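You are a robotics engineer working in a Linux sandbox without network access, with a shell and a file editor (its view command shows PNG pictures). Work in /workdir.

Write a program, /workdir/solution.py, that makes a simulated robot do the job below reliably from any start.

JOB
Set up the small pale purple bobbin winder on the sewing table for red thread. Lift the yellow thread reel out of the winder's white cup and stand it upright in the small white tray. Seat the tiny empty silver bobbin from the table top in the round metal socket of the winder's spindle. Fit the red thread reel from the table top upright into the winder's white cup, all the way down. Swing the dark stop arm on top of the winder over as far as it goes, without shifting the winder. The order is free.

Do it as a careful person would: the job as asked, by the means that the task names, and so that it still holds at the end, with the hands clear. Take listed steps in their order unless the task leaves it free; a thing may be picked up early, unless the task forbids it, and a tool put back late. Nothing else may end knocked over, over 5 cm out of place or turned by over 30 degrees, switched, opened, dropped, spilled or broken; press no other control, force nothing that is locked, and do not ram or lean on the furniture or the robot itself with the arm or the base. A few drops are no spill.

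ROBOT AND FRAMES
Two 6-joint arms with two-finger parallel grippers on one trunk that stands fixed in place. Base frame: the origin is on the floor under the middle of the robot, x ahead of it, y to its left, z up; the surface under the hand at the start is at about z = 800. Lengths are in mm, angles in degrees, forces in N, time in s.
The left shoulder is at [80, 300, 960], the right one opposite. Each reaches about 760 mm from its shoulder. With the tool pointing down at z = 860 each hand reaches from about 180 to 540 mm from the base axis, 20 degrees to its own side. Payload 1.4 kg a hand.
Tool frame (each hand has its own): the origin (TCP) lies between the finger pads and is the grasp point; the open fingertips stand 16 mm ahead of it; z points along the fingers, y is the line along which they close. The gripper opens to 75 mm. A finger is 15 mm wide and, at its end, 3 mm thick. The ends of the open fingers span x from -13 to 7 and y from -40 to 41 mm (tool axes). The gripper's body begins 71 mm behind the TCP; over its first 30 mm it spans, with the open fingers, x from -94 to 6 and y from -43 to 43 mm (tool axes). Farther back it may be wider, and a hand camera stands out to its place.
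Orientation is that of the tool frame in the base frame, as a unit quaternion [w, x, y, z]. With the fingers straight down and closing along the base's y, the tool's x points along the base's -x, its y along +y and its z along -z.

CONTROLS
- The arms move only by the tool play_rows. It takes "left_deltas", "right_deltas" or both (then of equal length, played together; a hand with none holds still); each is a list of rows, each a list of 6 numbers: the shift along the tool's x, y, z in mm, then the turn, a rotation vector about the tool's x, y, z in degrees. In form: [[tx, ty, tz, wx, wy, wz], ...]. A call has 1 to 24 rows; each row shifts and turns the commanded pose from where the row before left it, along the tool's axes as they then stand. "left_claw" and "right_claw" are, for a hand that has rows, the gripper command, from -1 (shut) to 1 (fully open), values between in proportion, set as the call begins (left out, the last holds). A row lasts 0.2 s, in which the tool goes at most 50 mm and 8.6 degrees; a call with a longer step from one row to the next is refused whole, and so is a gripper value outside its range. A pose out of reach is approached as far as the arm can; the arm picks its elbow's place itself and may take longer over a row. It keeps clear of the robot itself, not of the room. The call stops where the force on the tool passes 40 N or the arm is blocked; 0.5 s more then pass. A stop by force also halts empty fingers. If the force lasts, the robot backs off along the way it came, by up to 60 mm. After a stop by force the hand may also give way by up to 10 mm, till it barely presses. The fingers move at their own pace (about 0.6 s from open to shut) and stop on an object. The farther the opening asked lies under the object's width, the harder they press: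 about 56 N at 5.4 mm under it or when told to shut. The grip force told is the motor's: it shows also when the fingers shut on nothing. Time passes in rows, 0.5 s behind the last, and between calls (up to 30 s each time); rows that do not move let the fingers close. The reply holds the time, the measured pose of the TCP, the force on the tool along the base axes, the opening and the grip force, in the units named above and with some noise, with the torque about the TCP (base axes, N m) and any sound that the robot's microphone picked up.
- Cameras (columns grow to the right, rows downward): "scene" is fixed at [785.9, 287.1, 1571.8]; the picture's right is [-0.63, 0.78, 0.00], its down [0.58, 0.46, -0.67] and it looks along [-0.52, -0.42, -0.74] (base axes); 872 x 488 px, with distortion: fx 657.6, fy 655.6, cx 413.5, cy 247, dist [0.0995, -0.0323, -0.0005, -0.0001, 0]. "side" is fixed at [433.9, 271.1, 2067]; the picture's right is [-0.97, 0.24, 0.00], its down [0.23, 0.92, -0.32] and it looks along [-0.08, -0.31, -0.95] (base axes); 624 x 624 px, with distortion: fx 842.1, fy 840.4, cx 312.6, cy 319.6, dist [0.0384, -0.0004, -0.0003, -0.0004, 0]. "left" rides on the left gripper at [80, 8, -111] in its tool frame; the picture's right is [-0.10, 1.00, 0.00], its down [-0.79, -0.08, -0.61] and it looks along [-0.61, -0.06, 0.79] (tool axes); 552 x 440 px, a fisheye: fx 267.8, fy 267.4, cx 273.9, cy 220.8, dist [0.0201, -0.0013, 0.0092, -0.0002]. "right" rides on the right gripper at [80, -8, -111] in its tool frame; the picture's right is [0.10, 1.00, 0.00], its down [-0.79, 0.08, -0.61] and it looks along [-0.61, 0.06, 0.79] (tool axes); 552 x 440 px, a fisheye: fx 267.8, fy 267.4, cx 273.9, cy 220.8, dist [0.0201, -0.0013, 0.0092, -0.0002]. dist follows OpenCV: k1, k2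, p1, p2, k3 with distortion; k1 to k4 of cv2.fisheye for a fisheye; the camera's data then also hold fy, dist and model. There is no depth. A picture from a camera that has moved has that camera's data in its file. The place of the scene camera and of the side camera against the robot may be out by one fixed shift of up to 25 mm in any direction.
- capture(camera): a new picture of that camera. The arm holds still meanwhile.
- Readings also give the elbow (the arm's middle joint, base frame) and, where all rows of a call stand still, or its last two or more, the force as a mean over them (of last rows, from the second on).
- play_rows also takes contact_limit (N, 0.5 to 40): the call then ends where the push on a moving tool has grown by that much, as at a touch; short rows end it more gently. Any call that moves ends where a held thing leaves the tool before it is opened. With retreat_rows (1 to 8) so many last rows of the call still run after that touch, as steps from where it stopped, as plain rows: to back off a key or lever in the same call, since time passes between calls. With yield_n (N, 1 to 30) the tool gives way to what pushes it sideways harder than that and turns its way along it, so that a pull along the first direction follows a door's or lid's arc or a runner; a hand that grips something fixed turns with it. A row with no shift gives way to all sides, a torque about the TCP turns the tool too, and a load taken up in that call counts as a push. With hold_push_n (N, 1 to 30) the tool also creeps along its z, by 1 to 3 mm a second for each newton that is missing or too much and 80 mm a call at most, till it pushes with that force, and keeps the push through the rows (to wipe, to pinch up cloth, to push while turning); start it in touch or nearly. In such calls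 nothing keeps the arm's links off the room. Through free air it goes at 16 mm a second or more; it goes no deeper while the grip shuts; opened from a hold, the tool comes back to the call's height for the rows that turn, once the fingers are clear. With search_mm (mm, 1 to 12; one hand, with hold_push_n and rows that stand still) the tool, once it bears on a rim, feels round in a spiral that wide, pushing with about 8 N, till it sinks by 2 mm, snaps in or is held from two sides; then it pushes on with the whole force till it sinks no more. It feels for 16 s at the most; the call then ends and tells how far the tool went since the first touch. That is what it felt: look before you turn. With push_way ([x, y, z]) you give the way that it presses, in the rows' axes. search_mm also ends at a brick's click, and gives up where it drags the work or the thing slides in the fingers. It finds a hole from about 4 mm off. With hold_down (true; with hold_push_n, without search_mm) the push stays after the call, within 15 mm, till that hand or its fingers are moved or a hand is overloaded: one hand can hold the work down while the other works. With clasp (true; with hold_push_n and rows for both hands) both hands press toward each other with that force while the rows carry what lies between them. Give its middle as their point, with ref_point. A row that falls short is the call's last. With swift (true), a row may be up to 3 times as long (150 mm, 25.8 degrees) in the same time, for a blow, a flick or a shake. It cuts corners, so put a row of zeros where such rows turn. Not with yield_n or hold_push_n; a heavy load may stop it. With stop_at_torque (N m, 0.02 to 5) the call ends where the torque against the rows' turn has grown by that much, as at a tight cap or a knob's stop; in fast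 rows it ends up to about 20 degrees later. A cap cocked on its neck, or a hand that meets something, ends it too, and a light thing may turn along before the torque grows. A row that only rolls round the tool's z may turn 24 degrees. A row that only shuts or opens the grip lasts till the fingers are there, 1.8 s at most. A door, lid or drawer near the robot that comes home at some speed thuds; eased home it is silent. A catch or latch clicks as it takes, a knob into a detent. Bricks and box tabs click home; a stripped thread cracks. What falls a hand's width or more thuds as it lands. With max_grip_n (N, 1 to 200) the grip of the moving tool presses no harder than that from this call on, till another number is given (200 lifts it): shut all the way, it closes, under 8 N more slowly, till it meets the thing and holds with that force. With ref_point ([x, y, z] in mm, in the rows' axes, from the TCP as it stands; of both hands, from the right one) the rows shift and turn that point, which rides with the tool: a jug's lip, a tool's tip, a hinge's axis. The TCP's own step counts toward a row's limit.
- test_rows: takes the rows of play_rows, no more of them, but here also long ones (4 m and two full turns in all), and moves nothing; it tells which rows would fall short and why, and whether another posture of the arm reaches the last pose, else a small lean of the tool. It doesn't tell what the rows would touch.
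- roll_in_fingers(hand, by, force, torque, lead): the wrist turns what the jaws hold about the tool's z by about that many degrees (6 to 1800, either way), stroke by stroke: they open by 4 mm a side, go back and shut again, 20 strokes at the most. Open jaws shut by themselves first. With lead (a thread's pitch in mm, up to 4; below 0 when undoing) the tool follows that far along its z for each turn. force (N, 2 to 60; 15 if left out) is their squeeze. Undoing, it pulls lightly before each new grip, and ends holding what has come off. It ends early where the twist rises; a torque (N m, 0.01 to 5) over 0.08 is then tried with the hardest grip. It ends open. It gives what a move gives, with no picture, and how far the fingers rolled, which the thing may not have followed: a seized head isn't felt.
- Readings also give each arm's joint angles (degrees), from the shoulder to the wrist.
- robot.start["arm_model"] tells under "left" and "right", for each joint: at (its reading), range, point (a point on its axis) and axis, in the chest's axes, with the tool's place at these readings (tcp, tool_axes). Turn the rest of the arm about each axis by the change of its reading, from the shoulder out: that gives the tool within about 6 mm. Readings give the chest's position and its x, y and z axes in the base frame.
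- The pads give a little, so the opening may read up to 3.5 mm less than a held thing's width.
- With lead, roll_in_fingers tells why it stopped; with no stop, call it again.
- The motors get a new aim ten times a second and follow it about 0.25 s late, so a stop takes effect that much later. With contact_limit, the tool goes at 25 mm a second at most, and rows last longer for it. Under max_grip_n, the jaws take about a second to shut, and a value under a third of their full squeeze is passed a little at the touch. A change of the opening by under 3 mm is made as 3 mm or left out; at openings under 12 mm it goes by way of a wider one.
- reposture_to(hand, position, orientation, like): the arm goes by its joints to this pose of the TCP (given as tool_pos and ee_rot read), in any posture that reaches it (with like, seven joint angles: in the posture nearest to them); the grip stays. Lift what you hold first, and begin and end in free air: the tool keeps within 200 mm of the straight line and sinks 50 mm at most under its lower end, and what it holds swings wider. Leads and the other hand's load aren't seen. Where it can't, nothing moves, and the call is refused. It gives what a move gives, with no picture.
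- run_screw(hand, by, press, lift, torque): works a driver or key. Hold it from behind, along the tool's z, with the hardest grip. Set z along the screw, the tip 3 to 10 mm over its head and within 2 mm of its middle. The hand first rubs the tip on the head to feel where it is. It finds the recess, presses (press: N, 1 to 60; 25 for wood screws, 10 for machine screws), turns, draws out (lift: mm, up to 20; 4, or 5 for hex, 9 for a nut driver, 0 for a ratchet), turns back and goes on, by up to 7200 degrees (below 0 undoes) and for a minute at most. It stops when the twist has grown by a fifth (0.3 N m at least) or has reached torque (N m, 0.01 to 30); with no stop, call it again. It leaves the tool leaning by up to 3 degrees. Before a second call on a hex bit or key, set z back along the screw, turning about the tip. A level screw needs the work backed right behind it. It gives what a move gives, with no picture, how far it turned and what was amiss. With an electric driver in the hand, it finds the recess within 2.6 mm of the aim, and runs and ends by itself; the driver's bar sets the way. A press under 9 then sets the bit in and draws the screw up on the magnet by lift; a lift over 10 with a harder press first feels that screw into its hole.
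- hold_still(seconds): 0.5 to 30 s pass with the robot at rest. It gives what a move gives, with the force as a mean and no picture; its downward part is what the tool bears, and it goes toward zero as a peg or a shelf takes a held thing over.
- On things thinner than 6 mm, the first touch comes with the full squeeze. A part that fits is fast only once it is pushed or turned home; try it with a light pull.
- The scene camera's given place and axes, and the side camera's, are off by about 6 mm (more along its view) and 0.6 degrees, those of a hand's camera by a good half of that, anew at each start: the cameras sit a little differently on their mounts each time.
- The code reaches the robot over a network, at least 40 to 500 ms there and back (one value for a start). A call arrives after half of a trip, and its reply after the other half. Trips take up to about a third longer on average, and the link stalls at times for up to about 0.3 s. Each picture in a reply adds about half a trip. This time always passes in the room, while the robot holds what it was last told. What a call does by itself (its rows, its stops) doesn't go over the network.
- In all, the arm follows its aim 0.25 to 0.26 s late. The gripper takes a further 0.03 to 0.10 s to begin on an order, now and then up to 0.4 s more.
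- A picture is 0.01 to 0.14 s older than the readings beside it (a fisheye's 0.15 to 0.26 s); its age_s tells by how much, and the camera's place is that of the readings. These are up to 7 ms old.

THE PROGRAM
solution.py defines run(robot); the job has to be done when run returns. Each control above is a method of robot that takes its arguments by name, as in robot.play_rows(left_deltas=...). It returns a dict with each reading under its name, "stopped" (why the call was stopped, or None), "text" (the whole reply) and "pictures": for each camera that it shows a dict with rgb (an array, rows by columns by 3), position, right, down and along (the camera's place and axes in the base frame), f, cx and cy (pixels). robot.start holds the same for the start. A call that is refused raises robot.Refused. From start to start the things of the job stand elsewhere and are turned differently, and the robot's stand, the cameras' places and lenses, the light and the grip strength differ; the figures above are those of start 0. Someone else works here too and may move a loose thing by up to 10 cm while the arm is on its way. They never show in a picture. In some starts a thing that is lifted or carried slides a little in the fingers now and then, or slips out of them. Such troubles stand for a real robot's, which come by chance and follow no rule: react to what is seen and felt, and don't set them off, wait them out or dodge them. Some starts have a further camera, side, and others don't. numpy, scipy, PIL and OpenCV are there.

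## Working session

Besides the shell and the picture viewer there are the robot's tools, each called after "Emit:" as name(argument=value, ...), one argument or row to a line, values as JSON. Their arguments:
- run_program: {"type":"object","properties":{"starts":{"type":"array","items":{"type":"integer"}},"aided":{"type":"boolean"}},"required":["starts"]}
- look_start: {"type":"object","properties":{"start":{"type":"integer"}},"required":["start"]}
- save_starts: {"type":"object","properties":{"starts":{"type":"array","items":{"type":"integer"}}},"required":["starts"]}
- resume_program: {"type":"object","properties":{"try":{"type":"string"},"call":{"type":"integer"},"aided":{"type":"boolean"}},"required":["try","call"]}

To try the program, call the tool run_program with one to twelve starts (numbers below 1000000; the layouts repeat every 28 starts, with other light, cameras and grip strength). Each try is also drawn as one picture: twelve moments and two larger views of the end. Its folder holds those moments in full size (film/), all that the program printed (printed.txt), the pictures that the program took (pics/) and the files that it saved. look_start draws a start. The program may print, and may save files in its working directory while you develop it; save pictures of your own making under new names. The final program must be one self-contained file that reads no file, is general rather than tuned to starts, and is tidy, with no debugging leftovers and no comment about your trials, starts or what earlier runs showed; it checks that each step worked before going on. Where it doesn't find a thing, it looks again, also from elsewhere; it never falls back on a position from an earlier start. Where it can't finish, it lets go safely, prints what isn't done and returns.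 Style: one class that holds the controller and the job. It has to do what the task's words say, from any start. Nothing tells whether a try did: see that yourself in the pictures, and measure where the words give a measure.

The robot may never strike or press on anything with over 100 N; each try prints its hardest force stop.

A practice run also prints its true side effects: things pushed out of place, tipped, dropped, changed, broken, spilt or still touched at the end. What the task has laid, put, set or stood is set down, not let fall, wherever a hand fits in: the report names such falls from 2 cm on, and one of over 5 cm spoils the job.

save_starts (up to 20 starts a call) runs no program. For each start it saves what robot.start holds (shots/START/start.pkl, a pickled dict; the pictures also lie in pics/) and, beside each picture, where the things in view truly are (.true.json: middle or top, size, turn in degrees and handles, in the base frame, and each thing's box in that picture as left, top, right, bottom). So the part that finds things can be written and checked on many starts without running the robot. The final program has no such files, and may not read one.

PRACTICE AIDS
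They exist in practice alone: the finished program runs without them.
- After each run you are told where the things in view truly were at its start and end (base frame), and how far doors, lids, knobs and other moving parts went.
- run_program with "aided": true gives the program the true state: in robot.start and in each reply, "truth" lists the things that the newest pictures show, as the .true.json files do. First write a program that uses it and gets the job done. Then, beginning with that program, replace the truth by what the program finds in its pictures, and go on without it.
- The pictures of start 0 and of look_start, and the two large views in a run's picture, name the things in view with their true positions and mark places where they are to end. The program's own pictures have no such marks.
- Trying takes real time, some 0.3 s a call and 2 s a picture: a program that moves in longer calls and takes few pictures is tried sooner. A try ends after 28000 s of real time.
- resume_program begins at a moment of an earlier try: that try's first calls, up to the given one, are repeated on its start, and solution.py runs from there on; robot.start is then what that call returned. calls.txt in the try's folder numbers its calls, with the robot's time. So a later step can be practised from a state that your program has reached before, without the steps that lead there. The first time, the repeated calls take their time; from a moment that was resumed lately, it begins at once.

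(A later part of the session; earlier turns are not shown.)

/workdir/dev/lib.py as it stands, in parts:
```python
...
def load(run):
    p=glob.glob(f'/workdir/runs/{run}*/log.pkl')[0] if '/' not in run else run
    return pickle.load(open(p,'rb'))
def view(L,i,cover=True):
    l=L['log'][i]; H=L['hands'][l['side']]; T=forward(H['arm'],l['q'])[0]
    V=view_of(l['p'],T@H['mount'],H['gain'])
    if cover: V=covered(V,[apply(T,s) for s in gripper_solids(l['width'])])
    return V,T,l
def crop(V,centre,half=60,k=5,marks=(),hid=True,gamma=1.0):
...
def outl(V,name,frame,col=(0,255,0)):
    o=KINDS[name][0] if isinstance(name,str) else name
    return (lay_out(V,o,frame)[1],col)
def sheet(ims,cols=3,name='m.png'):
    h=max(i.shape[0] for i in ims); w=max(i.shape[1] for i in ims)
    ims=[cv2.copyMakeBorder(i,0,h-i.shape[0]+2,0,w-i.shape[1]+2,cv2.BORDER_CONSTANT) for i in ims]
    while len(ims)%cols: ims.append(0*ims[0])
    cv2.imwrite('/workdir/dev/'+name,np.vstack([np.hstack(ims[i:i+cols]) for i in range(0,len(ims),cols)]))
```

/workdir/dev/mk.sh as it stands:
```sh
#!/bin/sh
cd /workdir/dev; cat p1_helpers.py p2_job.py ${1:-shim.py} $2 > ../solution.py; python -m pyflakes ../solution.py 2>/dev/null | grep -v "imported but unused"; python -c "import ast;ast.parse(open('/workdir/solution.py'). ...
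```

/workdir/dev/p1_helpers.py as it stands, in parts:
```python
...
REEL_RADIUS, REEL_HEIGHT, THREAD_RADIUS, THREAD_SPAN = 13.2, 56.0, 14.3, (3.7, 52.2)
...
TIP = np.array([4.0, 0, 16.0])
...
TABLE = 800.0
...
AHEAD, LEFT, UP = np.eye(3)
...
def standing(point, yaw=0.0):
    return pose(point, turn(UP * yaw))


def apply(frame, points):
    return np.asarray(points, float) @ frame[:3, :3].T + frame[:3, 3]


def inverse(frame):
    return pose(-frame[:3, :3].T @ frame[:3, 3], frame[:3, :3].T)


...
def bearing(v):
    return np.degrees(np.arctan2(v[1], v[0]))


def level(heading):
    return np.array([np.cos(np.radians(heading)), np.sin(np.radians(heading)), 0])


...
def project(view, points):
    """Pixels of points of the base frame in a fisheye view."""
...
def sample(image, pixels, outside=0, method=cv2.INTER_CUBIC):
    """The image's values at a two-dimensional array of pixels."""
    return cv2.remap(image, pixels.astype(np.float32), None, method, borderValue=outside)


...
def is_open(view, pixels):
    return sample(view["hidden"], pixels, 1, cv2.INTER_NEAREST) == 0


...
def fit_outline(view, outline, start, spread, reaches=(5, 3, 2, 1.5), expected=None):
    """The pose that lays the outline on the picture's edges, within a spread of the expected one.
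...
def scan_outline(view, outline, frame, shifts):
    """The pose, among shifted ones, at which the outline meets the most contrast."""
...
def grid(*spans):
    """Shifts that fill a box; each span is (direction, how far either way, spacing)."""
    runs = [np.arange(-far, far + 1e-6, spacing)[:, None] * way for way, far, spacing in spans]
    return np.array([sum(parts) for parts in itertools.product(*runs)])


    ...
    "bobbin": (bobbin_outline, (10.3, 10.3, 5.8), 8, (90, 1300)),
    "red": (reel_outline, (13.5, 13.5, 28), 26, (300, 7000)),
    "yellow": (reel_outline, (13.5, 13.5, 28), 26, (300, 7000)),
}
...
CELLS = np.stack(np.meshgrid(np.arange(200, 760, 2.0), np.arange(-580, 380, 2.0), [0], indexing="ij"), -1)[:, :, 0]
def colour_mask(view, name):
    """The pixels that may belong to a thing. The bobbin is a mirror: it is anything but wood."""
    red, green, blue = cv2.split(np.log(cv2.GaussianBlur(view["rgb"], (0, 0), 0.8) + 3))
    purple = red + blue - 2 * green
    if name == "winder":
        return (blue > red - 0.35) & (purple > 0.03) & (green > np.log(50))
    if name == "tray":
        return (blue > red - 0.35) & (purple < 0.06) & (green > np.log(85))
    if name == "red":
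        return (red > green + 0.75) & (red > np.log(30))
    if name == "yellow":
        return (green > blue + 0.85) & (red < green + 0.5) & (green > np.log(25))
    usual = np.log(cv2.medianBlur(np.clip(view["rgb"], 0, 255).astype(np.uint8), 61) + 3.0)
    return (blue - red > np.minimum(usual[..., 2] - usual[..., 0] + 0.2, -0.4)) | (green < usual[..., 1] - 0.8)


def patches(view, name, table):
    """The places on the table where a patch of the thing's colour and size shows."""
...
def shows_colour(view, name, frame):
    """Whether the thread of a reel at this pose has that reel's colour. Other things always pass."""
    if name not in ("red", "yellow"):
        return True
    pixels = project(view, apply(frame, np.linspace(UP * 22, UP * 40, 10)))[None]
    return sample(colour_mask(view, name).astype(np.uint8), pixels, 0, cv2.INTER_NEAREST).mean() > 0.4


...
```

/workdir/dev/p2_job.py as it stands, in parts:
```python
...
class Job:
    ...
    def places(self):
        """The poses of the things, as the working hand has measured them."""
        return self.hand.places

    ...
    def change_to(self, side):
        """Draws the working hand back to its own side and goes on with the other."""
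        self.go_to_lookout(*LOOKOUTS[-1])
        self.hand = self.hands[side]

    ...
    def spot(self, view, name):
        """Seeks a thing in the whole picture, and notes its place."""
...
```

```bash
cd /workdir/dev; cat p2_job.py | tail -n +421; cat tail.py shim.py lib.py sm.sh
```

```text
        for _ in range(4):
            self.travel(above(load.hover + 22))
            if not measure(8):
                return False
            for _ in range(4):
                self.settle(above(load.hover), load.across, 1.5)
                if not measure(0):
                    return False
                if np.hypot(*step_between(self.tool(), above(load.hover))[:2]) < load.across + 0.2:
                    break
            self.lower(load.hover + 3)
            for _ in range(4):
                if not measure(0):
                    return False
                if (self.tool() @ self.grip)[2, 3] < self.home_of(name)[2] + load.down:
                    self.release()
                    return True
                self.press(load.press[0] * level(heading) - load.press[1] * UP)
        return False

    def set_down(self, point, heading):
        """Stands the held thing on the table."""
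        self.travel(self.holding_pose(point + UP * 30, heading))
        self.track_held(self.look(), 8)
        self.settle(self.holding_pose(point + UP * 8, heading), 3, 2)
        self.lower(16)
        self.release()

    def free_hand(self):
        """Stands what the hand may still hold on the nearest free spot."""
        if self.held and self.still_held():
            frame = self.tool() @ self.grip
            tilt = 180 - lean_of(self.holding_pose(frame[:3, 3], 0))
            self.rise(25)
            for spot in self.free_spots(self.held, frame[:3, 3]):
                heading = self.heading_for(self.held, spot, tilt, 6)
                if heading is not None:
                    self.set_down(spot, heading)
                    return
        self.held = None

    def move_out(self, name):
        """Brings a thing to the open table, with the working hand."""
        if not (name in self.places or self.find(name)):
            return False
        start = self.places[name][:3, 3]
        for spot in itertools.islice(self.free_spots(name, start), 12):
            plan = self.plan(name, start, spot)
            if plan is not None:
                if self.pick(name, plan[1], plan[0]):
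                    self.set_down(spot, plan[2])
                self.held = None
                return True
        return False

    def fetch(self, name):
        """Has the left hand bring a thing to where the right hand gets at it."""
        self.change_to("left")
        if "winder" in self.places or self.calibrate():
            self.move_out(name)
        self.places.pop(name, None)
        self.change_to("right")
        del self.places[name]

    def carry(self, name):
        """Brings a thing to its holder."""
        load = LOADS[name]
        if not all(thing in self.places or self.find(thing) for thing in (load.holder, name)):
            return
        plan = self.plan(name, self.places[name][:3, 3], self.home_of(name), load.dip)
        if plan is None:
            self.fetch(name)
        elif not (self.pick(name, plan[1], plan[0]) and self.put(name, plan[2])):
            self.free_hand()

    def swing_lever(self):
        """Pushes the stop arm over with the shut fingers, in steps that shrink, till it gives no more."""
        heading = bearing(self.places["winder"][:3, 0]) - 12
        way = level(heading + 90)

        def beside(angle, rise):
            return hand_pose(apply(lever_at(self.places["winder"], angle), (-54, -22, rise - 1.5)), heading, 36)

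        def measure():
            view = self.look()
            return self.lever_angle(view) if self.track(view, "winder", 12) else None

        self.set_jaws(0)
        self.travel(beside(0, 45))
        angle = measure()
        if angle is None:
            return
        self.settle(beside(angle, 0))
        self.glide(shifted(self.tool(), 6 * way), pace=4, learn=False)
        aimed = self.tool()[:3, 3] @ way
        for _ in range(16):
            seen = measure()
            at_stop = seen is not None and LEVER_TRAVEL - 3 < seen < angle + 0.5
            if at_stop or aimed - self.tool()[:3, 3] @ way > 8:
                break
            angle, step = (angle, 2.5) if seen is None else (seen, np.clip(0.7 * (LEVER_TRAVEL - 2 - seen), 2.5, 8))
            aimed += step
            self.press(way * step)
        self.glide(shifted(self.tool(), -8 * way), pace=4, learn=False)
        self.rise(45)

    # ------------------------------------------------------------ checking

    def is_home(self, name):
        """Whether a thing's noted place is in its holder."""
        load = LOADS[name]
        if name not in self.places or load.holder not in self.places:
            return False
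        off = np.abs(apply(inverse(self.places[load.holder]), self.places[name][:3, 3]) - load.seat)
        limits = {"bobbin": (3, 3, 2.5), "red": (7, 7, 5), "yellow": (*TRAY_HALF - 10, 6)}[name]
        return (off < limits).all() and lean_of(self.places[name]) < 8

    def inspect(self, step):
        """Takes a close look at the result of a step."""
        holder = "winder" if step == "lever" else LOADS[step].holder
        for _ in range(2):
            if holder not in self.places and not self.find(holder):
                return False
            point = apply(self.places[holder], PIVOT + LEVER_MIDDLE) if step == "lever" else self.home_of(step)
            self.travel(self.overhead(hand_pose(point, self.outward(point), 36)))
            view = self.look()
            if self.track(view, holder, 12):
                break
            self.find(holder)
        else:
            return False
        if step == "lever":
            angle = self.lever_angle(view)
            return angle is not None and angle > LEVER_TRAVEL - 1.2
        noted, self.places[step] = self.places.get(step), standing(self.home_of(step))
        if self.track(view, step, {"bobbin": 0, "red": 2, "yellow": 16}[step]):
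            return self.is_home(step)
        del self.places[step]
        if noted is not None and np.linalg.norm(noted[:3, 3] - self.home_of(step)) > 30:
            self.places[step] = noted
        return False

    def work(self):
        """Does the steps, checking each, and then all once more. Gives those that are left."""
        left = list(STEPS)
        for _ in range(3):
            for step in list(left):
                for _ in range(3):
                    if step == "lever":
                        self.swing_lever()
                    elif step != "red" or "yellow" not in left:
                        self.carry(step)
                    if self.inspect(step):
                        left.remove(step)
                        break
            left = [step for step in STEPS if step in left or not self.inspect(step)]
            if not left:
                break
        return left

    def run(self):
        left = list(STEPS)
        try:
            if self.calibrate():
                left = self.work()
            else:
                print("The winder was not found.")
            self.go_to_lookout(*LOOKOUTS[0])
        except self.robot.Refused as refusal:
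            print("A move was refused:", refusal)
            self.free_hand()
        for step in left:
            print("Not done:", STEPS[step])


def run(robot):
    Job(robot).run()


import pickle, time, traceback
np.set_printoptions(precision=1, suppress=True, linewidth=200)
LAST = [None]; _fit = fit_outline
def fit_outline(*a, **k):
    r = _fit(*a, **k); LAST[0] = (round(float(r[1]), 2), r[2]); return r
class Spy:
    def __init__(s, robot):
        s.r = robot; s.start = robot.start; s.Refused = robot.Refused; s.job = None; s.calls = []; s.n = 0
    def __getattr__(s, k):
        f = getattr(s.r, k)
        def g(**kw):
            r = f(**kw); s.n += 1
            if k == 'play_rows' and r['stopped']: s.job.say('STOPPED', r['stopped'], force=True)
            if k == 'play_rows' and 'heard' in r['text'].lower() + str(r.keys()): s.job.say('SOUND', [l for l in r['text'].split('\n') if 'heard' in l.lower()])
            s.last = r
            return r
        return g
def traced(name, force=False):
    def f(s, *a, **k):
        s.say('>', name, *[x for x in a if isinstance(x, (str, float, int))]); r = getattr(Job, name)(s, *a, **k)
        s.say('<', name, *[x for x in a if isinstance(x, str)], r, force=force and r is False); return r
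    return f
class Dev(Job):
    def __init__(s, robot):
        spy = Spy(robot); spy.job = s; s.log = []; s.moves = []; s.lines = []; s.truth = None
        super().__init__(spy)
    def say(s, *a, force=False):
        line = ' '.join(str(np.round(x, 2)) if isinstance(x, (float, np.floating)) else str(x) for x in a)
        s.lines.append(f"[{s.robot.n} v{len(s.log) - 1} t{s.reading['t']:.0f}] " + line)
        if force: print(s.lines[-1])
    def picture(s):
        p = super().picture(); s.truth = s.robot.last.get('truth')
        s.log.append(dict(p=dict(p), side=s.hand.side, q=s.angles(), tool=s.tool(), mount=s.hand.mount, gain=s.hand.gain, width=s.width(), truth=s.truth,
                          places=dict(s.places), held=s.held, grip=s.grip, n=s.robot.n, force=s.reading[s.hand.side + '_force']))
        return p
    def follow(s, path, learn=True):
        q0 = s.angles(); tr = np.c_[s.hand.sag, s.hand.friction]; a0 = s.hand.aim
        ok = super().follow(path, learn)
        s.moves.append(dict(q0=q0, path=np.array(path), q=s.angles(), aim=s.hand.aim, aim0=a0, trail=tr, learn=learn, side=s.hand.side, force=s.reading[s.hand.side + '_force'], n=s.robot.n))
        return ok
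    def settle(s, target, *a, **k):
        n = len(s.moves); ok = super().settle(target, *a, **k)
        if not ok or len(s.moves) - n > 5: s.say('settle', len(s.moves) - n, step_between(target, s.tool()), ok)
        return ok
    def true(s, name):
        T = s.truth or []; cup = [t for t in T if t['name'] == 'winder reel cup' and 'top' in t]
        if cup: s.origin = np.array(cup[0]['top']) - CUP
        me = apply(inverse(s.places[LOADS[name].holder]), (s.tool() @ s.grip if s.held == name else s.places[name])[:3, 3]) - LOADS[name].seat
        c = [t for t in T if t['name'] == {'bobbin': 'empty bobbin'}.get(name, 'thread reel') and 'centre' in t]
        if not c or not hasattr(s, 'origin') or name == 'yellow': return f'me {me}'
        t = min(c, key=lambda t: np.linalg.norm(t['centre'][:2] - s.origin[:2] - LOADS[name].seat[:2] - me[:2]))
        return f"me {me} true {np.r_[t['centre'][:2], t['foot_top_z'][0]] - s.origin - LOADS[name].seat} tilt {t['tilt']}"
    def track(s, view, name, *a):
        old = s.places[name]; ok = super().track(view, name, *a)
        s.say('track', name, ok, s.places[name][:3, 3], step_between(old, s.places[name])[:3], s.fit, 'lean %.0f' % lean_of(s.places[name]) if name == 'bobbin' else '', s.true(s.held) if s.held else '')
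        return ok
    def track_held(s, view, far):
        old = s.grip; super().track_held(view, far); T = s.tool(); a = inverse(T @ old) @ T @ s.grip
        s.say('held', s.held, 'w', s.width(), step_between(np.eye(4), a)[[0, 2, 4]], s.fit, 'tip', apply(inverse(s.grip), TIP))
    def spot(s, view, name):
        ok = super().spot(view, name); s.say('spot', name, ok, s.places[name][:3, 3] if ok else ''); return ok
    def plan(s, name, *a):
        r = super().plan(name, *a); s.say('plan', name, s.hand.side, np.array(r) if r else None); return r
    def lever_angle(s, view):
        a = super().lever_angle(view)
        t = [t for t in s.truth or [] if 'stop arm' in t['name']]
        s.say('lever', a, apply(inverse(s.places['winder']), apply(s.tool(), TIP)), s.reading[s.hand.side + '_force'], {k: v for k, v in t[0].items() if k == 'now'} if t else '')
        return a
    def calibrate(s):
        r = super().calibrate(); s.say('cal', r, s.hand.told['rest'] - s.hand.arm['rest'], s.wall); return r
    pick = traced('pick', True); put = traced('put', True); inspect = traced('inspect', True); find = traced('find', True); fetch = traced('fetch')
    free_hand = traced('free_hand'); set_down = traced('set_down'); swing_lever = traced('swing_lever'); release = traced('release')
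    @property
    def fit(s): return LAST[0]
    def save(s):
        pickle.dump(dict(log=s.log, moves=s.moves, hands={k: vars(h) for k, h in s.hands.items()}, room=s.room, wall=s.wall, bare=s.bare), open('log.pkl', 'wb'))
        open('say.txt', 'w').write('\n'.join(s.lines) + '\n')
def run(robot):
    j = Dev(robot)
    try: j.run()
    finally: j.save()
import pickle, sys
for f in ('p1_helpers','p2_job'): exec(open(f'/workdir/dev/{f}.py').read())
np.set_printoptions(precision=2, suppress=True, linewidth=200)
import glob
def load(run):
    p=glob.glob(f'/workdir/runs/{run}*/log.pkl')[0] if '/' not in run else run
    return pickle.load(open(p,'rb'))
def view(L,i,cover=True):
    l=L['log'][i]; H=L['hands'][l['side']]; T=forward(H['arm'],l['q'])[0]
    V=view_of(l['p'],T@H['mount'],H['gain'])
    if cover: V=covered(V,[apply(T,s) for s in gripper_solids(l['width'])])
    return V,T,l
def crop(V,centre,half=60,k=5,marks=(),hid=True,gamma=1.0):
    c=project(V,np.array(centre,float)) if len(centre)==3 else np.array(centre)
    x0,y0=int(c[0])-half,int(c[1])-half
    im=np.clip(255*(np.clip(V['rgb'],0,255)/255)**gamma,0,255).astype(np.uint8)[...,::-1].copy()
    M=np.array([[k,0,-k*x0+ (k-1)/2],[0,k,-k*y0+(k-1)/2]],float)
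    o=cv2.warpAffine(im,M,(2*half*k,2*half*k),flags=cv2.INTER_CUBIC)
    if hid:
        h=cv2.warpAffine(V['hidden'],M,(2*half*k,2*half*k),flags=cv2.INTER_NEAREST)
        o[cv2.morphologyEx(h,cv2.MORPH_GRADIENT,np.ones((2,2)))>0]=(255,0,255)
    for px,col in marks:
        for p in np.atleast_2d(px):
            if len(p)==0: continue
            q=M@np.r_[p,1]; cv2.circle(o,(int(round(q[0])),int(round(q[1]))),1,col,-1)
    return o
def outl(V,name,frame,col=(0,255,0)):
    o=KINDS[name][0] if isinstance(name,str) else name
    return (lay_out(V,o,frame)[1],col)
def sheet(ims,cols=3,name='m.png'):
    h=max(i.shape[0] for i in ims); w=max(i.shape[1] for i in ims)
    ims=[cv2.copyMakeBorder(i,0,h-i.shape[0]+2,0,w-i.shape[1]+2,cv2.BORDER_CONSTANT) for i in ims]
    while len(ims)%cols: ims.append(0*ims[0])
    cv2.imwrite('/workdir/dev/'+name,np.vstack([np.hstack(ims[i:i+cols]) for i in range(0,len(ims),cols)]))
#!/bin/sh
# short view of a say.txt
grep -v -E '^\S+ \S+ \S+ (spot|>)' /workdir/runs/$1*/say.txt | grep -E "${2:-.}" | sed -E 's/ +/ /g; s/\[ /[/g' | cut -c1-140
```

```bash
cd /workdir/dev; cat > w1.py <<'E'
from lib import *
L=load('015_start3')
ims=[]
for i in (1,2,3,25,26,43):
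    V,T,l=view(L,i)
    im=np.clip(V['rgb'],0,255).astype(np.uint8)[...,::-1].copy()
    p=project(V,np.array([345,-313,826.]))
    cv2.circle(im,(int(p[0]),int(p[1])),25,(0,255,0),1)
    print(i,p,apply(T,TIP),patches(V,'red',TABLE))
    ims.append(im)
sheet(ims)
E
python w1.py; grep -n "spot red" /workdir/runs/015_start3/say.txt | head -30
```

```text
1 [263.88  66.71] [ 360.07 -302.77  959.02] [array([ 526., -148.,  800.]), array([542., 192., 800.])]
2 [182.29 -32.2 ] [ 425.99 -204.42  983.68] []
3 [118.   -92.53] [ 435.11 -110.99  984.27] [array([ 526., -146.,  800.])]
25 [  -0.32 -171.71] [ 426.26 -108.23  935.  ] [array([ 532., -144.,  800.]), array([554., 212., 800.])]
26 [258.08  65.3 ] [ 360.23 -298.38  958.4 ] [array([ 528., -148.,  800.]), array([546., 194., 800.])]
43 [66.78 -0.81] [ 291.08 -106.9   958.6 ] [array([ 348., -306.,  800.]), array([ 530., -144.,  800.]), array([552., 204., 800.])]
6:[17 v5 t18] spot red False 
7:[17 v5 t18] spot red False 
8:[17 v5 t18] spot red False 
9:[17 v5 t18] spot red False 
10:[17 v5 t18] spot red False 
57:[101 v25 t105] spot red False 
58:[104 v26 t108] spot red False 
59:[107 v27 t112] spot red False 
60:[110 v28 t115] spot red False 
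61:[113 v29 t118] spot red False 
62:[116 v30 t122] spot red False 
63:[119 v31 t126] spot red False 
64:[122 v32 t129] spot red False 
65:[125 v33 t132] spot red False 
66:[128 v34 t137] spot red False 
67:[131 v35 t141] spot red False 
74:[136 v37 t147] spot red False 
75:[139 v38 t152] spot red False 
76:[142 v39 t156] spot red False 
77:[145 v40 t159] spot red False 
78:[148 v41 t162] spot red False 
79:[151 v42 t166] spot red False 
80:[154 v43 t169] spot red True [ 348.  -310.2  799.9]
```

View /workdir/dev/m.png

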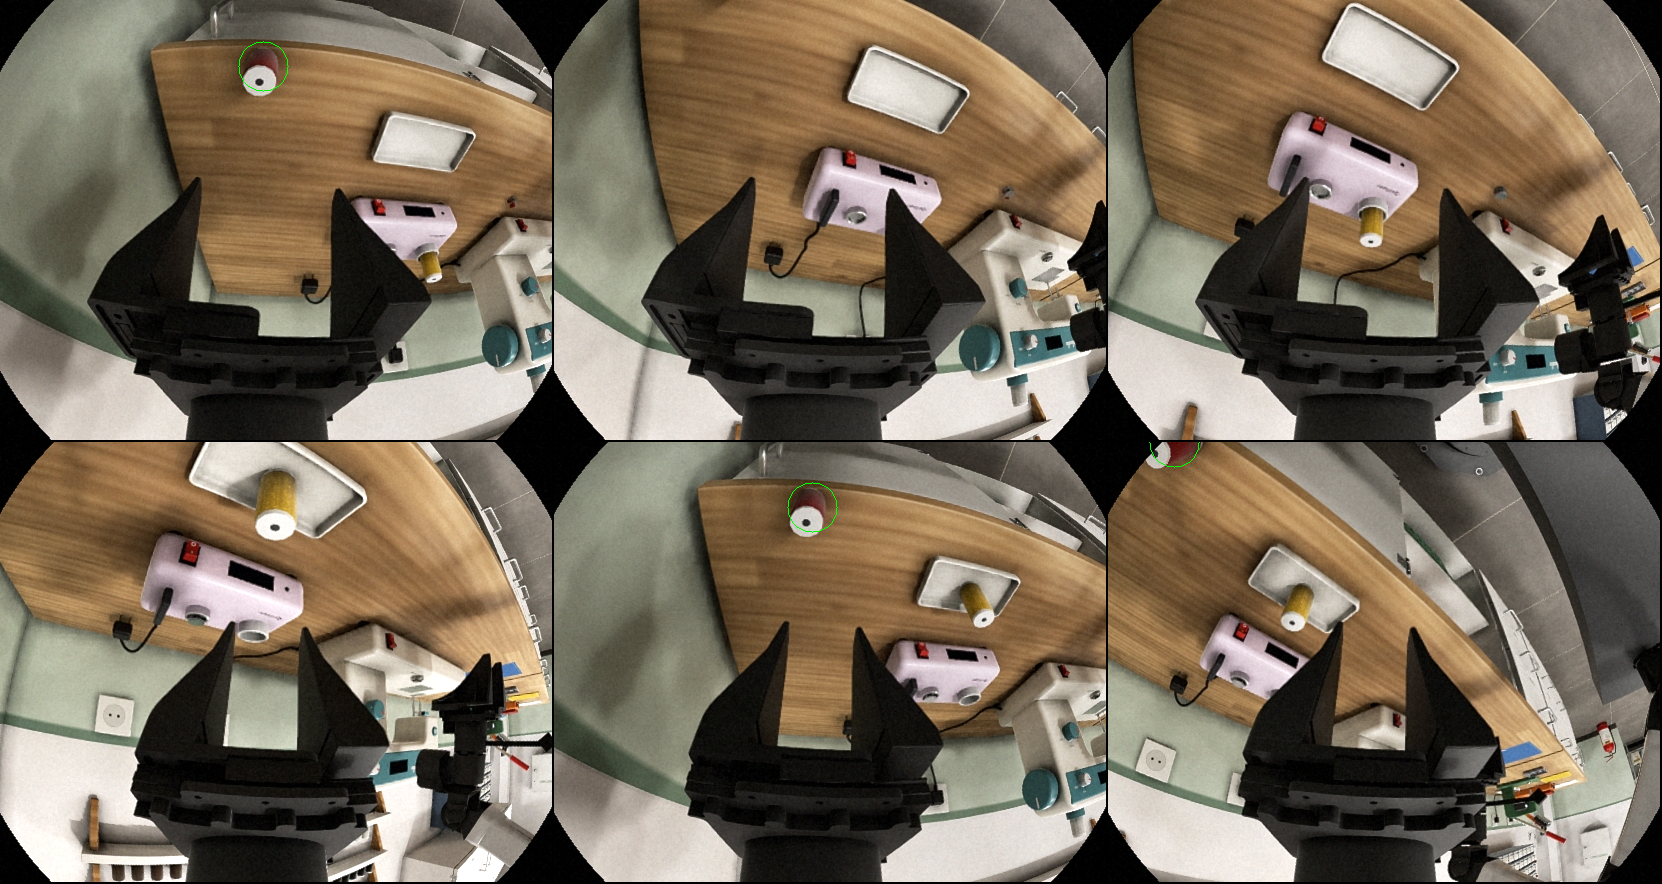

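```bash
cd /workdir/dev; cat > w2.py <<'E'
from lib import *
L=load('015_start3')
ims=[]
for i in (1,26,35,43):
    V,T,l=view(L,i)
    m=colour_mask(V,'red')
    pixels = project(V, CELLS + UP * (800 + 26))
    mask = sample(m.astype(np.uint8), pixels, 0, cv2.INTER_NEAREST) & is_open(V, pixels)
    _, _, boxes, middles = cv2.connectedComponentsWithStats(cv2.morphologyEx(mask, cv2.MORPH_CLOSE, np.ones((3, 3))))
    print(i,[(CELLS[int(r),int(c)][:2],4*b[4],b[2:4]) for b,(c,r) in zip(boxes[1:],middles[1:]) if b[4]>5])
    p=project(V,np.array([345,-313,815.])).astype(int)
    print(V['rgb'][p[1]-10:p[1]+6:2,p[0]].round())
    ims.append(crop(V,(345,-313,826),40,5,[(np.argwhere(m)[:,::-1],(0,255,0))]))
sheet(ims,4)
E
python w2.py
```

```text
1 [(array([ 340., -318.]), np.int32(80), array([10,  4], dtype=int32)), (array([490., 108.]), np.int32(104), array([8, 6], dtype=int32)), (array([ 526., -148.]), np.int32(448), array([14, 17], dtype=int32)), (array([542., 192.]), np.int32(520), array([26, 15], dtype=int32))]
[[ 79.  50.  44.]
 [ 78.  45.  41.]
 [ 79.  38.  36.]
 [ 86.  44.  37.]
 [ 86.  35.  31.]
 [ 91.  30.  27.]
 [ 84.  28.  24.]
 [196. 175. 169.]]
26 [(array([ 340., -318.]), np.int32(96), array([10,  4], dtype=int32)), (array([ 528., -148.]), np.int32(428), array([13, 16], dtype=int32)), (array([546., 194.]), np.int32(516), array([27, 16], dtype=int32))]
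[[ 77.  52.  46.]
 [ 75.  41.  36.]
 [ 81.  43.  41.]
 [ 88.  42.  37.]
 [ 95.  39.  37.]
 [101.  41.  37.]
 [ 83.  25.  21.]
 [191. 168. 162.]]
35 [(array([ 340., -320.]), np.int32(228), array([12,  8], dtype=int32)), (array([ 526., -150.]), np.int32(480), array([14, 17], dtype=int32)), (array([542., 190.]), np.int32(484), array([30, 18], dtype=int32))]
[[87. 50. 49.]
 [81. 45. 43.]
 [83. 43. 39.]
 [78. 33. 30.]
 [88. 36. 34.]
 [85. 29. 24.]
 [79. 24. 20.]
 [80. 24. 21.]]
43 [(array([ 348., -306.]), np.int32(356), array([14, 14], dtype=int32)), (array([ 530., -144.]), np.int32(528), array([ 9, 18], dtype=int32)), (array([552., 204.]), np.int32(488), array([22, 18], dtype=int32))]
[]
```

```bash
cd /workdir/dev; python - <<'E'
s=open('p1_helpers.py').read()
s=s.replace('''        return (red > green + 0.75) & (red > np.log(30))''','''        return (red > green + 0.35) & (purple > 0.2) & (red > np.log(30))''')
s=s.replace('''"red": (reel_outline, (13.5, 13.5, 28), 26, (300, 7000)),
    "yellow": (reel_outline, (13.5, 13.5, 28), 26, (300, 7000)),''','''"red": (reel_outline, (13.5, 13.5, 28), 26, (100, 7000)),
    "yellow": (reel_outline, (13.5, 13.5, 28), 26, (100, 7000)),''')
open('p1_helpers.py','w').write(s)
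E
cat > w3.py <<'E'
from lib import *
import time
class R: start=pickle.load(open('/workdir/shots/0/start.pkl','rb'))
for run in sys.argv[1:]:
    L=load(run)
    j=Job(R); j.hand.arm=L['hands']['right']['arm']; j.hand.mount=L['hands']['right']['mount']
    first=next(l for l in L['log'] if 'winder' in l['places'])
    out=[]
    for i in range(1,6):
        V,T,l=view(L,i); o=''
        for name in ('yellow','tray','red','bobbin'):
            j.places.clear(); j.places.update(first['places']); ref=j.places.pop(name,None)
            ok=j.spot(V,name)
            o+=name[0] if ok and (ref is None or np.linalg.norm((j.places[name]-ref)[:3,3])<8) else '!' if ok else '.'
        out.append(o)
    print(run,out)
E
python w3.py 015_start2 015_start3 015_start4 015_start8 015_start19 015_start27 014_start0 014_start1 014_start5
```

```text
015_start2 ['.tr.', '.trb', 'ytrb', 'ytrb', 'y.rb']
015_start3 ['!t.!', '...!', 'yt.b', 'yt.b', 'y..b']
015_start4 ['..r!', 'ytr.', 'yt..', 'yt.b', 'y...']
015_start8 ['..r!', 'ytrb', 'ytrb', 'ytrb', 'y.rb']
015_start19 ['!tr!', '.trb', 'yt.b', 'y..b', 'y..b']
015_start27 ['.tr.', '.trb', 'ytrb', 'ytrb', 'y.rb']
014_start0 ['.tr!', '..rb', 'ytrb', 'yt.b', 'y..b']
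014_start1 ['.tr.', '..r.', 'ytr.', 'yt.b', 'y.r.']
014_start5 ['!.r!', '.t.b', 'yt.b', 'y..b', 'y..b']
```

```bash
cd /workdir/dev; cat > w2.py <<'E'
from lib import *
L=load('015_start3')
ims=[]
for i in (1,26,35,43):
    V,T,l=view(L,i)
    print(i,patches(V,'red',TABLE))
    g=standing([345,-313,800.])
    s=scan_outline(V,reel_outline,g,grid((AHEAD,14,2),(LEFT,14,2)))
    f,sh,n=fit_outline(V,reel_outline,s,(20,20,.5,.1,.1,.01))
    print(s[:3,3],f[:3,3],sh,n,shows_colour(V,'red',f))
    ims.append(crop(V,(345,-313,826),40,5,[outl(V,'red',f),(project(V,apply(f, np.linspace(UP * 22, UP * 40, 10))),(255,0,0))]))
sheet(ims,4)
E
python w2.py
```

```text
1 [array([ 338., -314.,  800.]), array([488., 106., 800.]), array([ 524., -148.,  800.]), array([542., 196., 800.])]
[ 347. -315.  800.] [ 347.19 -315.24  799.83] 0.6486486486486487 48 False
26 [array([ 338., -316.,  800.]), array([ 526., -150.,  800.]), array([544., 196., 800.])]
[ 347. -315.  800.] [ 347.58 -315.74  799.75] 0.7162162162162162 53 False
35 [array([ 338., -318.,  800.]), array([ 522., -150.,  800.]), array([542., 190., 800.])]
[ 347. -317.  800.] [ 346.09 -316.81  799.78] 0.6486486486486487 48 False
43 [array([ 348., -304.,  800.]), array([ 528., -142.,  800.]), array([552., 206., 800.])]
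[ 347. -311.  800.] [ 347.98 -310.29  799.91] 0.7317073170731707 30 True
```

```bash
cd /workdir/dev; python - <<'E'
s=open('p1_helpers.py').read()
s=s.replace('''    pixels = project(view, apply(frame, np.linspace(UP * 22, UP * 40, 10)))[None]
''','''    facing = level(bearing(apply(inverse(frame), view["eye"][:3, 3])))
    pixels = project(view, apply(frame, np.linspace(UP * 18, UP * 42, 10) + THREAD_RADIUS * facing))[None]
''')
open('p1_helpers.py','w').write(s)
s=open('p2_job.py').read()
s=s.replace('''        self.change_to("right")
        del self.places[name]''','''        self.change_to("right")
        self.places.pop(name, None)''')
open('p2_job.py','w').write(s)
E
python w3.py 015_start3 015_start4 014_start5; ./mk.sh
```

```text
015_start3 ['!tr!', '...!', 'yt.b', 'yt.b', 'y..b']
015_start4 ['..r!', 'ytr.', 'yt..', 'yt.b', 'y...']
014_start5 ['!.r!', '.trb', 'yt.b', 'y..b', 'y..b']
```

Emit:
run_program(
  starts=[6,7,9,10,11,12,13,14,15,16,17,18],
)

```text
start 6: the program ran to its end; ended at 200 s after 174 calls; force stops 0; side effects: none; picture: runs/016_start6/film.png
truly, at the start (base frame, mm): thread reel middle [590.0, -35.0, 883.0], turned 90.0 degrees; bobbin tray top [420.0, -110.0, 803.0], turned 90.0 degrees; empty bobbin middle [430.0, 131.0, 806.0], turned 5.0 degrees; winder spindle top [590.0, -110.0, 858.0], turned -90.0 degrees; thread reel middle [460.0, -359.0, 828.0], turned 111.0 degrees; winder reel cup top [590.0, -35.0, 855.0], turned -90.0 degrees; bobbin winder stop arm middle [580.0, -153.0, 867.0], turned to 0.0 degrees (shut 0.0, open 25.0); sewing machine power switch middle [535.0, 190.0, 832.0], turned to -0.0 degrees (shut 0.0, open 24.0); wound bobbin middle [575.0, 350.0, 866.0], turned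 90.0 degrees; bobbin winder power switch middle [520.0, -145.0, 829.0], turned to -0.0 degrees (shut 0.0, open 24.0); bobbin tray middle [420.0, -110.0, 807.0], turned 90.0 degrees; sewing machine stitch dial middle [590.0, 210.0, 940.0], turned to -60.0 degrees (shut -60.0, open 60.0); sewing machine middle [642.0, 378.0, 953.0], turned -90.0 degrees; sewing machine speed dial middle [590.0, 205.0, 1040.0], turned to -60.0 degrees (shut -60.0, open 60.0); bobbin winder spindle middle [590.0, -110.0, 858.0], turned to -0.0 degrees (shut 0.0, open 360.0); sewing machine start key middle [598.0, 480.0, 975.0], slid to -0.0 (shut 0.0, open 3.0)
truly, at the end (base frame, mm): thread reel middle [424.0, -108.0, 832.0], turned 92.0 degrees; bobbin tray top [421.0, -109.0, 803.0], turned 90.0 degrees; empty bobbin middle [591.0, -110.0, 864.0], turned -20.0 degrees; winder spindle top [590.0, -110.0, 858.0], turned -85.0 degrees; thread reel middle [589.0, -34.0, 883.0], turned 146.0 degrees; winder reel cup top [590.0, -35.0, 855.0], turned -90.0 degrees; bobbin winder stop arm middle [583.0, -141.0, 867.0], turned to 25.0 degrees (shut 0.0, open 25.0); sewing machine power switch middle [535.0, 190.0, 832.0], turned to -0.0 degrees (shut 0.0, open 24.0); wound bobbin middle [575.0, 350.0, 866.0], turned 90.0 degrees; sewing machine stitch dial middle [590.0, 210.0, 940.0], turned to -60.0 degrees (shut -60.0, open 60.0); sewing machine middle [642.0, 378.0, 953.0], turned -90.0 degrees; sewing machine speed dial middle [590.0, 205.0, 1040.0], turned to -60.0 degrees (shut -60.0, open 60.0); bobbin tray middle [421.0, -109.0, 807.0], turned 90.0 degrees; bobbin winder power switch middle [520.0, -145.0, 829.0], turned to -0.0 degrees (shut 0.0, open 24.0); sewing machine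 start key middle [598.0, 480.0, 975.0], slid to -0.0 (shut 0.0, open 3.0); sewing machine needle bar middle [638.0, 480.0, 917.0], slid to -0.0 (shut 0.0, open 18.0)
truly, parts that move: bobbin winder stop arm turns from 0 (shut) to 25 (open) degrees: 0 at the start, 0 to 25 on the way, 25 at the end; sewing machine power switch turns from 0 (shut) to 24 (open) degrees: -0 at the start, -0 to -0 on the way, -0 at the end; bobbin winder power switch turns from 0 (shut) to 24 (open) degrees: -0 at the start, -0 to -0 on the way, -0 at the end; sewing machine stitch dial turns from -60 (shut) to 60 (open) degrees: -60 at the start, -60 to -60 on the way, -60 at the end; sewing machine speed dial turns from -60 (shut) to 60 (open) degrees: -60 at the start, -60 to -60 on the way, -60 at the end; bobbin winder spindle turns from 0 (shut) to 360 (open) degrees: -0 at the start, -0 to 4.6 on the way, 4.6 at the end; sewing machine start key slides from 0 (shut) to 3 (open) mm: -0 at the start, -0 to -0 on the way, -0 at the end; sewing machine needle bar slides from 0 (shut) to 18 (open) mm: -0 at the start, -0 to -0 on the way, -0 at the end

start 7: the program ran to its end; ended at 168 s after 163 calls; force stops 0; side effects: none; picture: runs/016_start7/film.png
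truly, at the start (base frame, mm): thread reel middle [540.0, -35.0, 883.0], turned 90.0 degrees; bobbin tray top [370.0, -110.0, 803.0], turned 90.0 degrees; empty bobbin middle [444.0, 135.0, 806.0], turned 92.0 degrees; winder spindle top [540.0, -110.0, 858.0], turned -90.0 degrees; thread reel middle [530.0, -304.0, 828.0], turned -5.0 degrees; winder reel cup top [540.0, -35.0, 855.0], turned -90.0 degrees; bobbin winder stop arm middle [530.0, -153.0, 867.0], turned to 0.0 degrees (shut 0.0, open 25.0); wound bobbin middle [525.0, 350.0, 866.0], turned 90.0 degrees; sewing machine power switch middle [485.0, 190.0, 832.0], turned to -0.0 degrees (shut 0.0, open 24.0); sewing machine stitch dial middle [540.0, 210.0, 940.0], turned to -60.0 degrees (shut -60.0, open 60.0); bobbin winder power switch middle [470.0, -145.0, 829.0], turned to -0.0 degrees (shut 0.0, open 24.0); sewing machine middle [592.0, 378.0, 953.0], turned -90.0 degrees; bobbin tray middle [370.0, -110.0, 807.0], turned 90.0 degrees; sewing machine speed dial middle [540.0, 205.0, 1040.0], turned to -60.0 degrees (shut -60.0, open 60.0); bobbin winder spindle middle [540.0, -110.0, 858.0], turned to -0.0 degrees (shut 0.0, open 360.0); sewing machine start key middle [548.0, 480.0, 975.0], slid to -0.0 (shut 0.0, open 3.0)
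truly, at the end (base frame, mm): thread reel middle [374.0, -107.0, 832.0], turned 93.0 degrees; bobbin tray top [370.0, -110.0, 803.0], turned 90.0 degrees; empty bobbin middle [541.0, -110.0, 864.0], turned 61.0 degrees; winder spindle top [540.0, -110.0, 858.0], turned -86.0 degrees; thread reel middle [538.0, -36.0, 883.0], turned 24.0 degrees; winder reel cup top [540.0, -35.0, 855.0], turned -90.0 degrees; bobbin winder stop arm middle [533.0, -141.0, 867.0], turned to 25.0 degrees (shut 0.0, open 25.0); wound bobbin middle [525.0, 350.0, 866.0], turned 90.0 degrees; sewing machine power switch middle [485.0, 190.0, 832.0], turned to -0.0 degrees (shut 0.0, open 24.0); sewing machine stitch dial middle [540.0, 210.0, 940.0], turned to -60.0 degrees (shut -60.0, open 60.0); sewing machine middle [592.0, 378.0, 953.0], turned -90.0 degrees; sewing machine speed dial middle [540.0, 205.0, 1040.0], turned to -60.0 degrees (shut -60.0, open 60.0); bobbin winder power switch middle [470.0, -145.0, 829.0], turned to -0.0 degrees (shut 0.0, open 24.0); sewing machine start key middle [548.0, 480.0, 975.0], slid to -0.0 (shut 0.0, open 3.0); bobbin tray middle [370.0, -110.0, 807.0], turned 90.0 degrees; sewing machine needle bar middle [588.0, 480.0, 917.0], slid to -0.0 (shut 0.0, open 18.0)
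truly, parts that move: bobbin winder stop arm turns from 0 (shut) to 25 (open) degrees: 0 at the start, 0 to 25 on the way, 25 at the end; sewing machine power switch turns from 0 (shut) to 24 (open) degrees: -0 at the start, -0 to -0 on the way, -0 at the end; sewing machine stitch dial turns from -60 (shut) to 60 (open) degrees: -60 at the start, -60 to -60 on the way, -60 at the end; bobbin winder power switch turns from 0 (shut) to 24 (open) degrees: -0 at the start, -0 to -0 on the way, -0 at the end; sewing machine speed dial turns from -60 (shut) to 60 (open) degrees: -60 at the start, -60 to -60 on the way, -60 at the end; bobbin winder spindle turns from 0 (shut) to 360 (open) degrees: -0 at the start, -0 to 4 on the way, 3.7 at the end; sewing machine start key slides from 0 (shut) to 3 (open) mm: -0 at the start, -0 to -0 on the way, -0 at the end; sewing machine needle bar slides from 0 (shut) to 18 (open) mm: -0 at the start, -0 to -0 on the way, -0 at the end

start 9: the program ran to its end; ended at 179 s after 169 calls; force stops 0; side effects: none; picture: runs/016_start9/film.png
truly, at the start (base frame, mm): thread reel middle [540.0, -35.0, 883.0], turned 90.0 degrees; bobbin tray top [370.0, -110.0, 803.0], turned 90.0 degrees; empty bobbin middle [331.0, 42.0, 806.0], turned 134.0 degrees; winder spindle top [540.0, -110.0, 858.0], turned -90.0 degrees; thread reel middle [517.0, -262.0, 828.0], turned -141.0 degrees; winder reel cup top [540.0, -35.0, 855.0], turned -90.0 degrees; bobbin winder stop arm middle [530.0, -153.0, 867.0], turned to 0.0 degrees (shut 0.0, open 25.0); wound bobbin middle [525.0, 350.0, 866.0], turned 90.0 degrees; sewing machine power switch middle [485.0, 190.0, 832.0], turned to -0.0 degrees (shut 0.0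, open 24.0); sewing machine stitch dial middle [540.0, 210.0, 940.0], turned to -60.0 degrees (shut -60.0, open 60.0); bobbin winder power switch middle [470.0, -145.0, 829.0], turned to -0.0 degrees (shut 0.0, open 24.0); sewing machine middle [592.0, 378.0, 953.0], turned -90.0 degrees; bobbin tray middle [370.0, -110.0, 807.0], turned 90.0 degrees; sewing machine speed dial middle [540.0, 205.0, 1040.0], turned to -60.0 degrees (shut -60.0, open 60.0); bobbin winder spindle middle [540.0, -110.0, 858.0], turned to -0.0 degrees (shut 0.0, open 360.0); sewing machine start key middle [548.0, 480.0, 975.0], slid to -0.0 (shut 0.0, open 3.0)
truly, at the end (base frame, mm): thread reel middle [370.0, -111.0, 832.0], turned 93.0 degrees; bobbin tray top [370.0, -110.0, 803.0], turned 90.0 degrees; empty bobbin middle [541.0, -110.0, 864.0], turned 95.0 degrees; winder spindle top [540.0, -110.0, 858.0], turned -86.0 degrees; thread reel middle [538.0, -36.0, 883.0], turned -116.0 degrees; winder reel cup top [540.0, -35.0, 855.0], turned -90.0 degrees; bobbin winder stop arm middle [533.0, -141.0, 867.0], turned to 25.0 degrees (shut 0.0, open 25.0); wound bobbin middle [525.0, 350.0, 866.0], turned 90.0 degrees; sewing machine power switch middle [485.0, 190.0, 832.0], turned to -0.0 degrees (shut 0.0, open 24.0); sewing machine stitch dial middle [540.0, 210.0, 940.0], turned to -60.0 degrees (shut -60.0, open 60.0); sewing machine middle [592.0, 378.0, 953.0], turned -90.0 degrees; sewing machine speed dial middle [540.0, 205.0, 1040.0], turned to -60.0 degrees (shut -60.0, open 60.0); bobbin winder power switch middle [470.0, -145.0, 829.0], turned to -0.0 degrees (shut 0.0, open 24.0); sewing machine start key middle [548.0, 480.0, 975.0], slid to -0.0 (shut 0.0,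 open 3.0); bobbin tray middle [370.0, -110.0, 807.0], turned 90.0 degrees; sewing machine needle bar middle [588.0, 480.0, 917.0], slid to -0.0 (shut 0.0, open 18.0)
truly, parts that move: bobbin winder stop arm turns from 0 (shut) to 25 (open) degrees: 0 at the start, 0 to 25 on the way, 25 at the end; sewing machine power switch turns from 0 (shut) to 24 (open) degrees: -0 at the start, -0 to -0 on the way, -0 at the end; sewing machine stitch dial turns from -60 (shut) to 60 (open) degrees: -60 at the start, -60 to -60 on the way, -60 at the end; bobbin winder power switch turns from 0 (shut) to 24 (open) degrees: -0 at the start, -0 to -0 on the way, -0 at the end; sewing machine speed dial turns from -60 (shut) to 60 (open) degrees: -60 at the start, -60 to -60 on the way, -60 at the end; bobbin winder spindle turns from 0 (shut) to 360 (open) degrees: -0 at the start, -0 to 4.4 on the way, 4.4 at the end; sewing machine start key slides from 0 (shut) to 3 (open) mm: -0 at the start, -0 to -0 on the way, -0 at the end; sewing machine needle bar slides from 0 (shut) to 18 (open) mm: -0 at the start, -0 to -0 on the way, -0 at the end

start 10: the program ran to its end; ended at 188 s after 157 calls; force stops 0; side effects: none; picture: runs/016_start10/film.png
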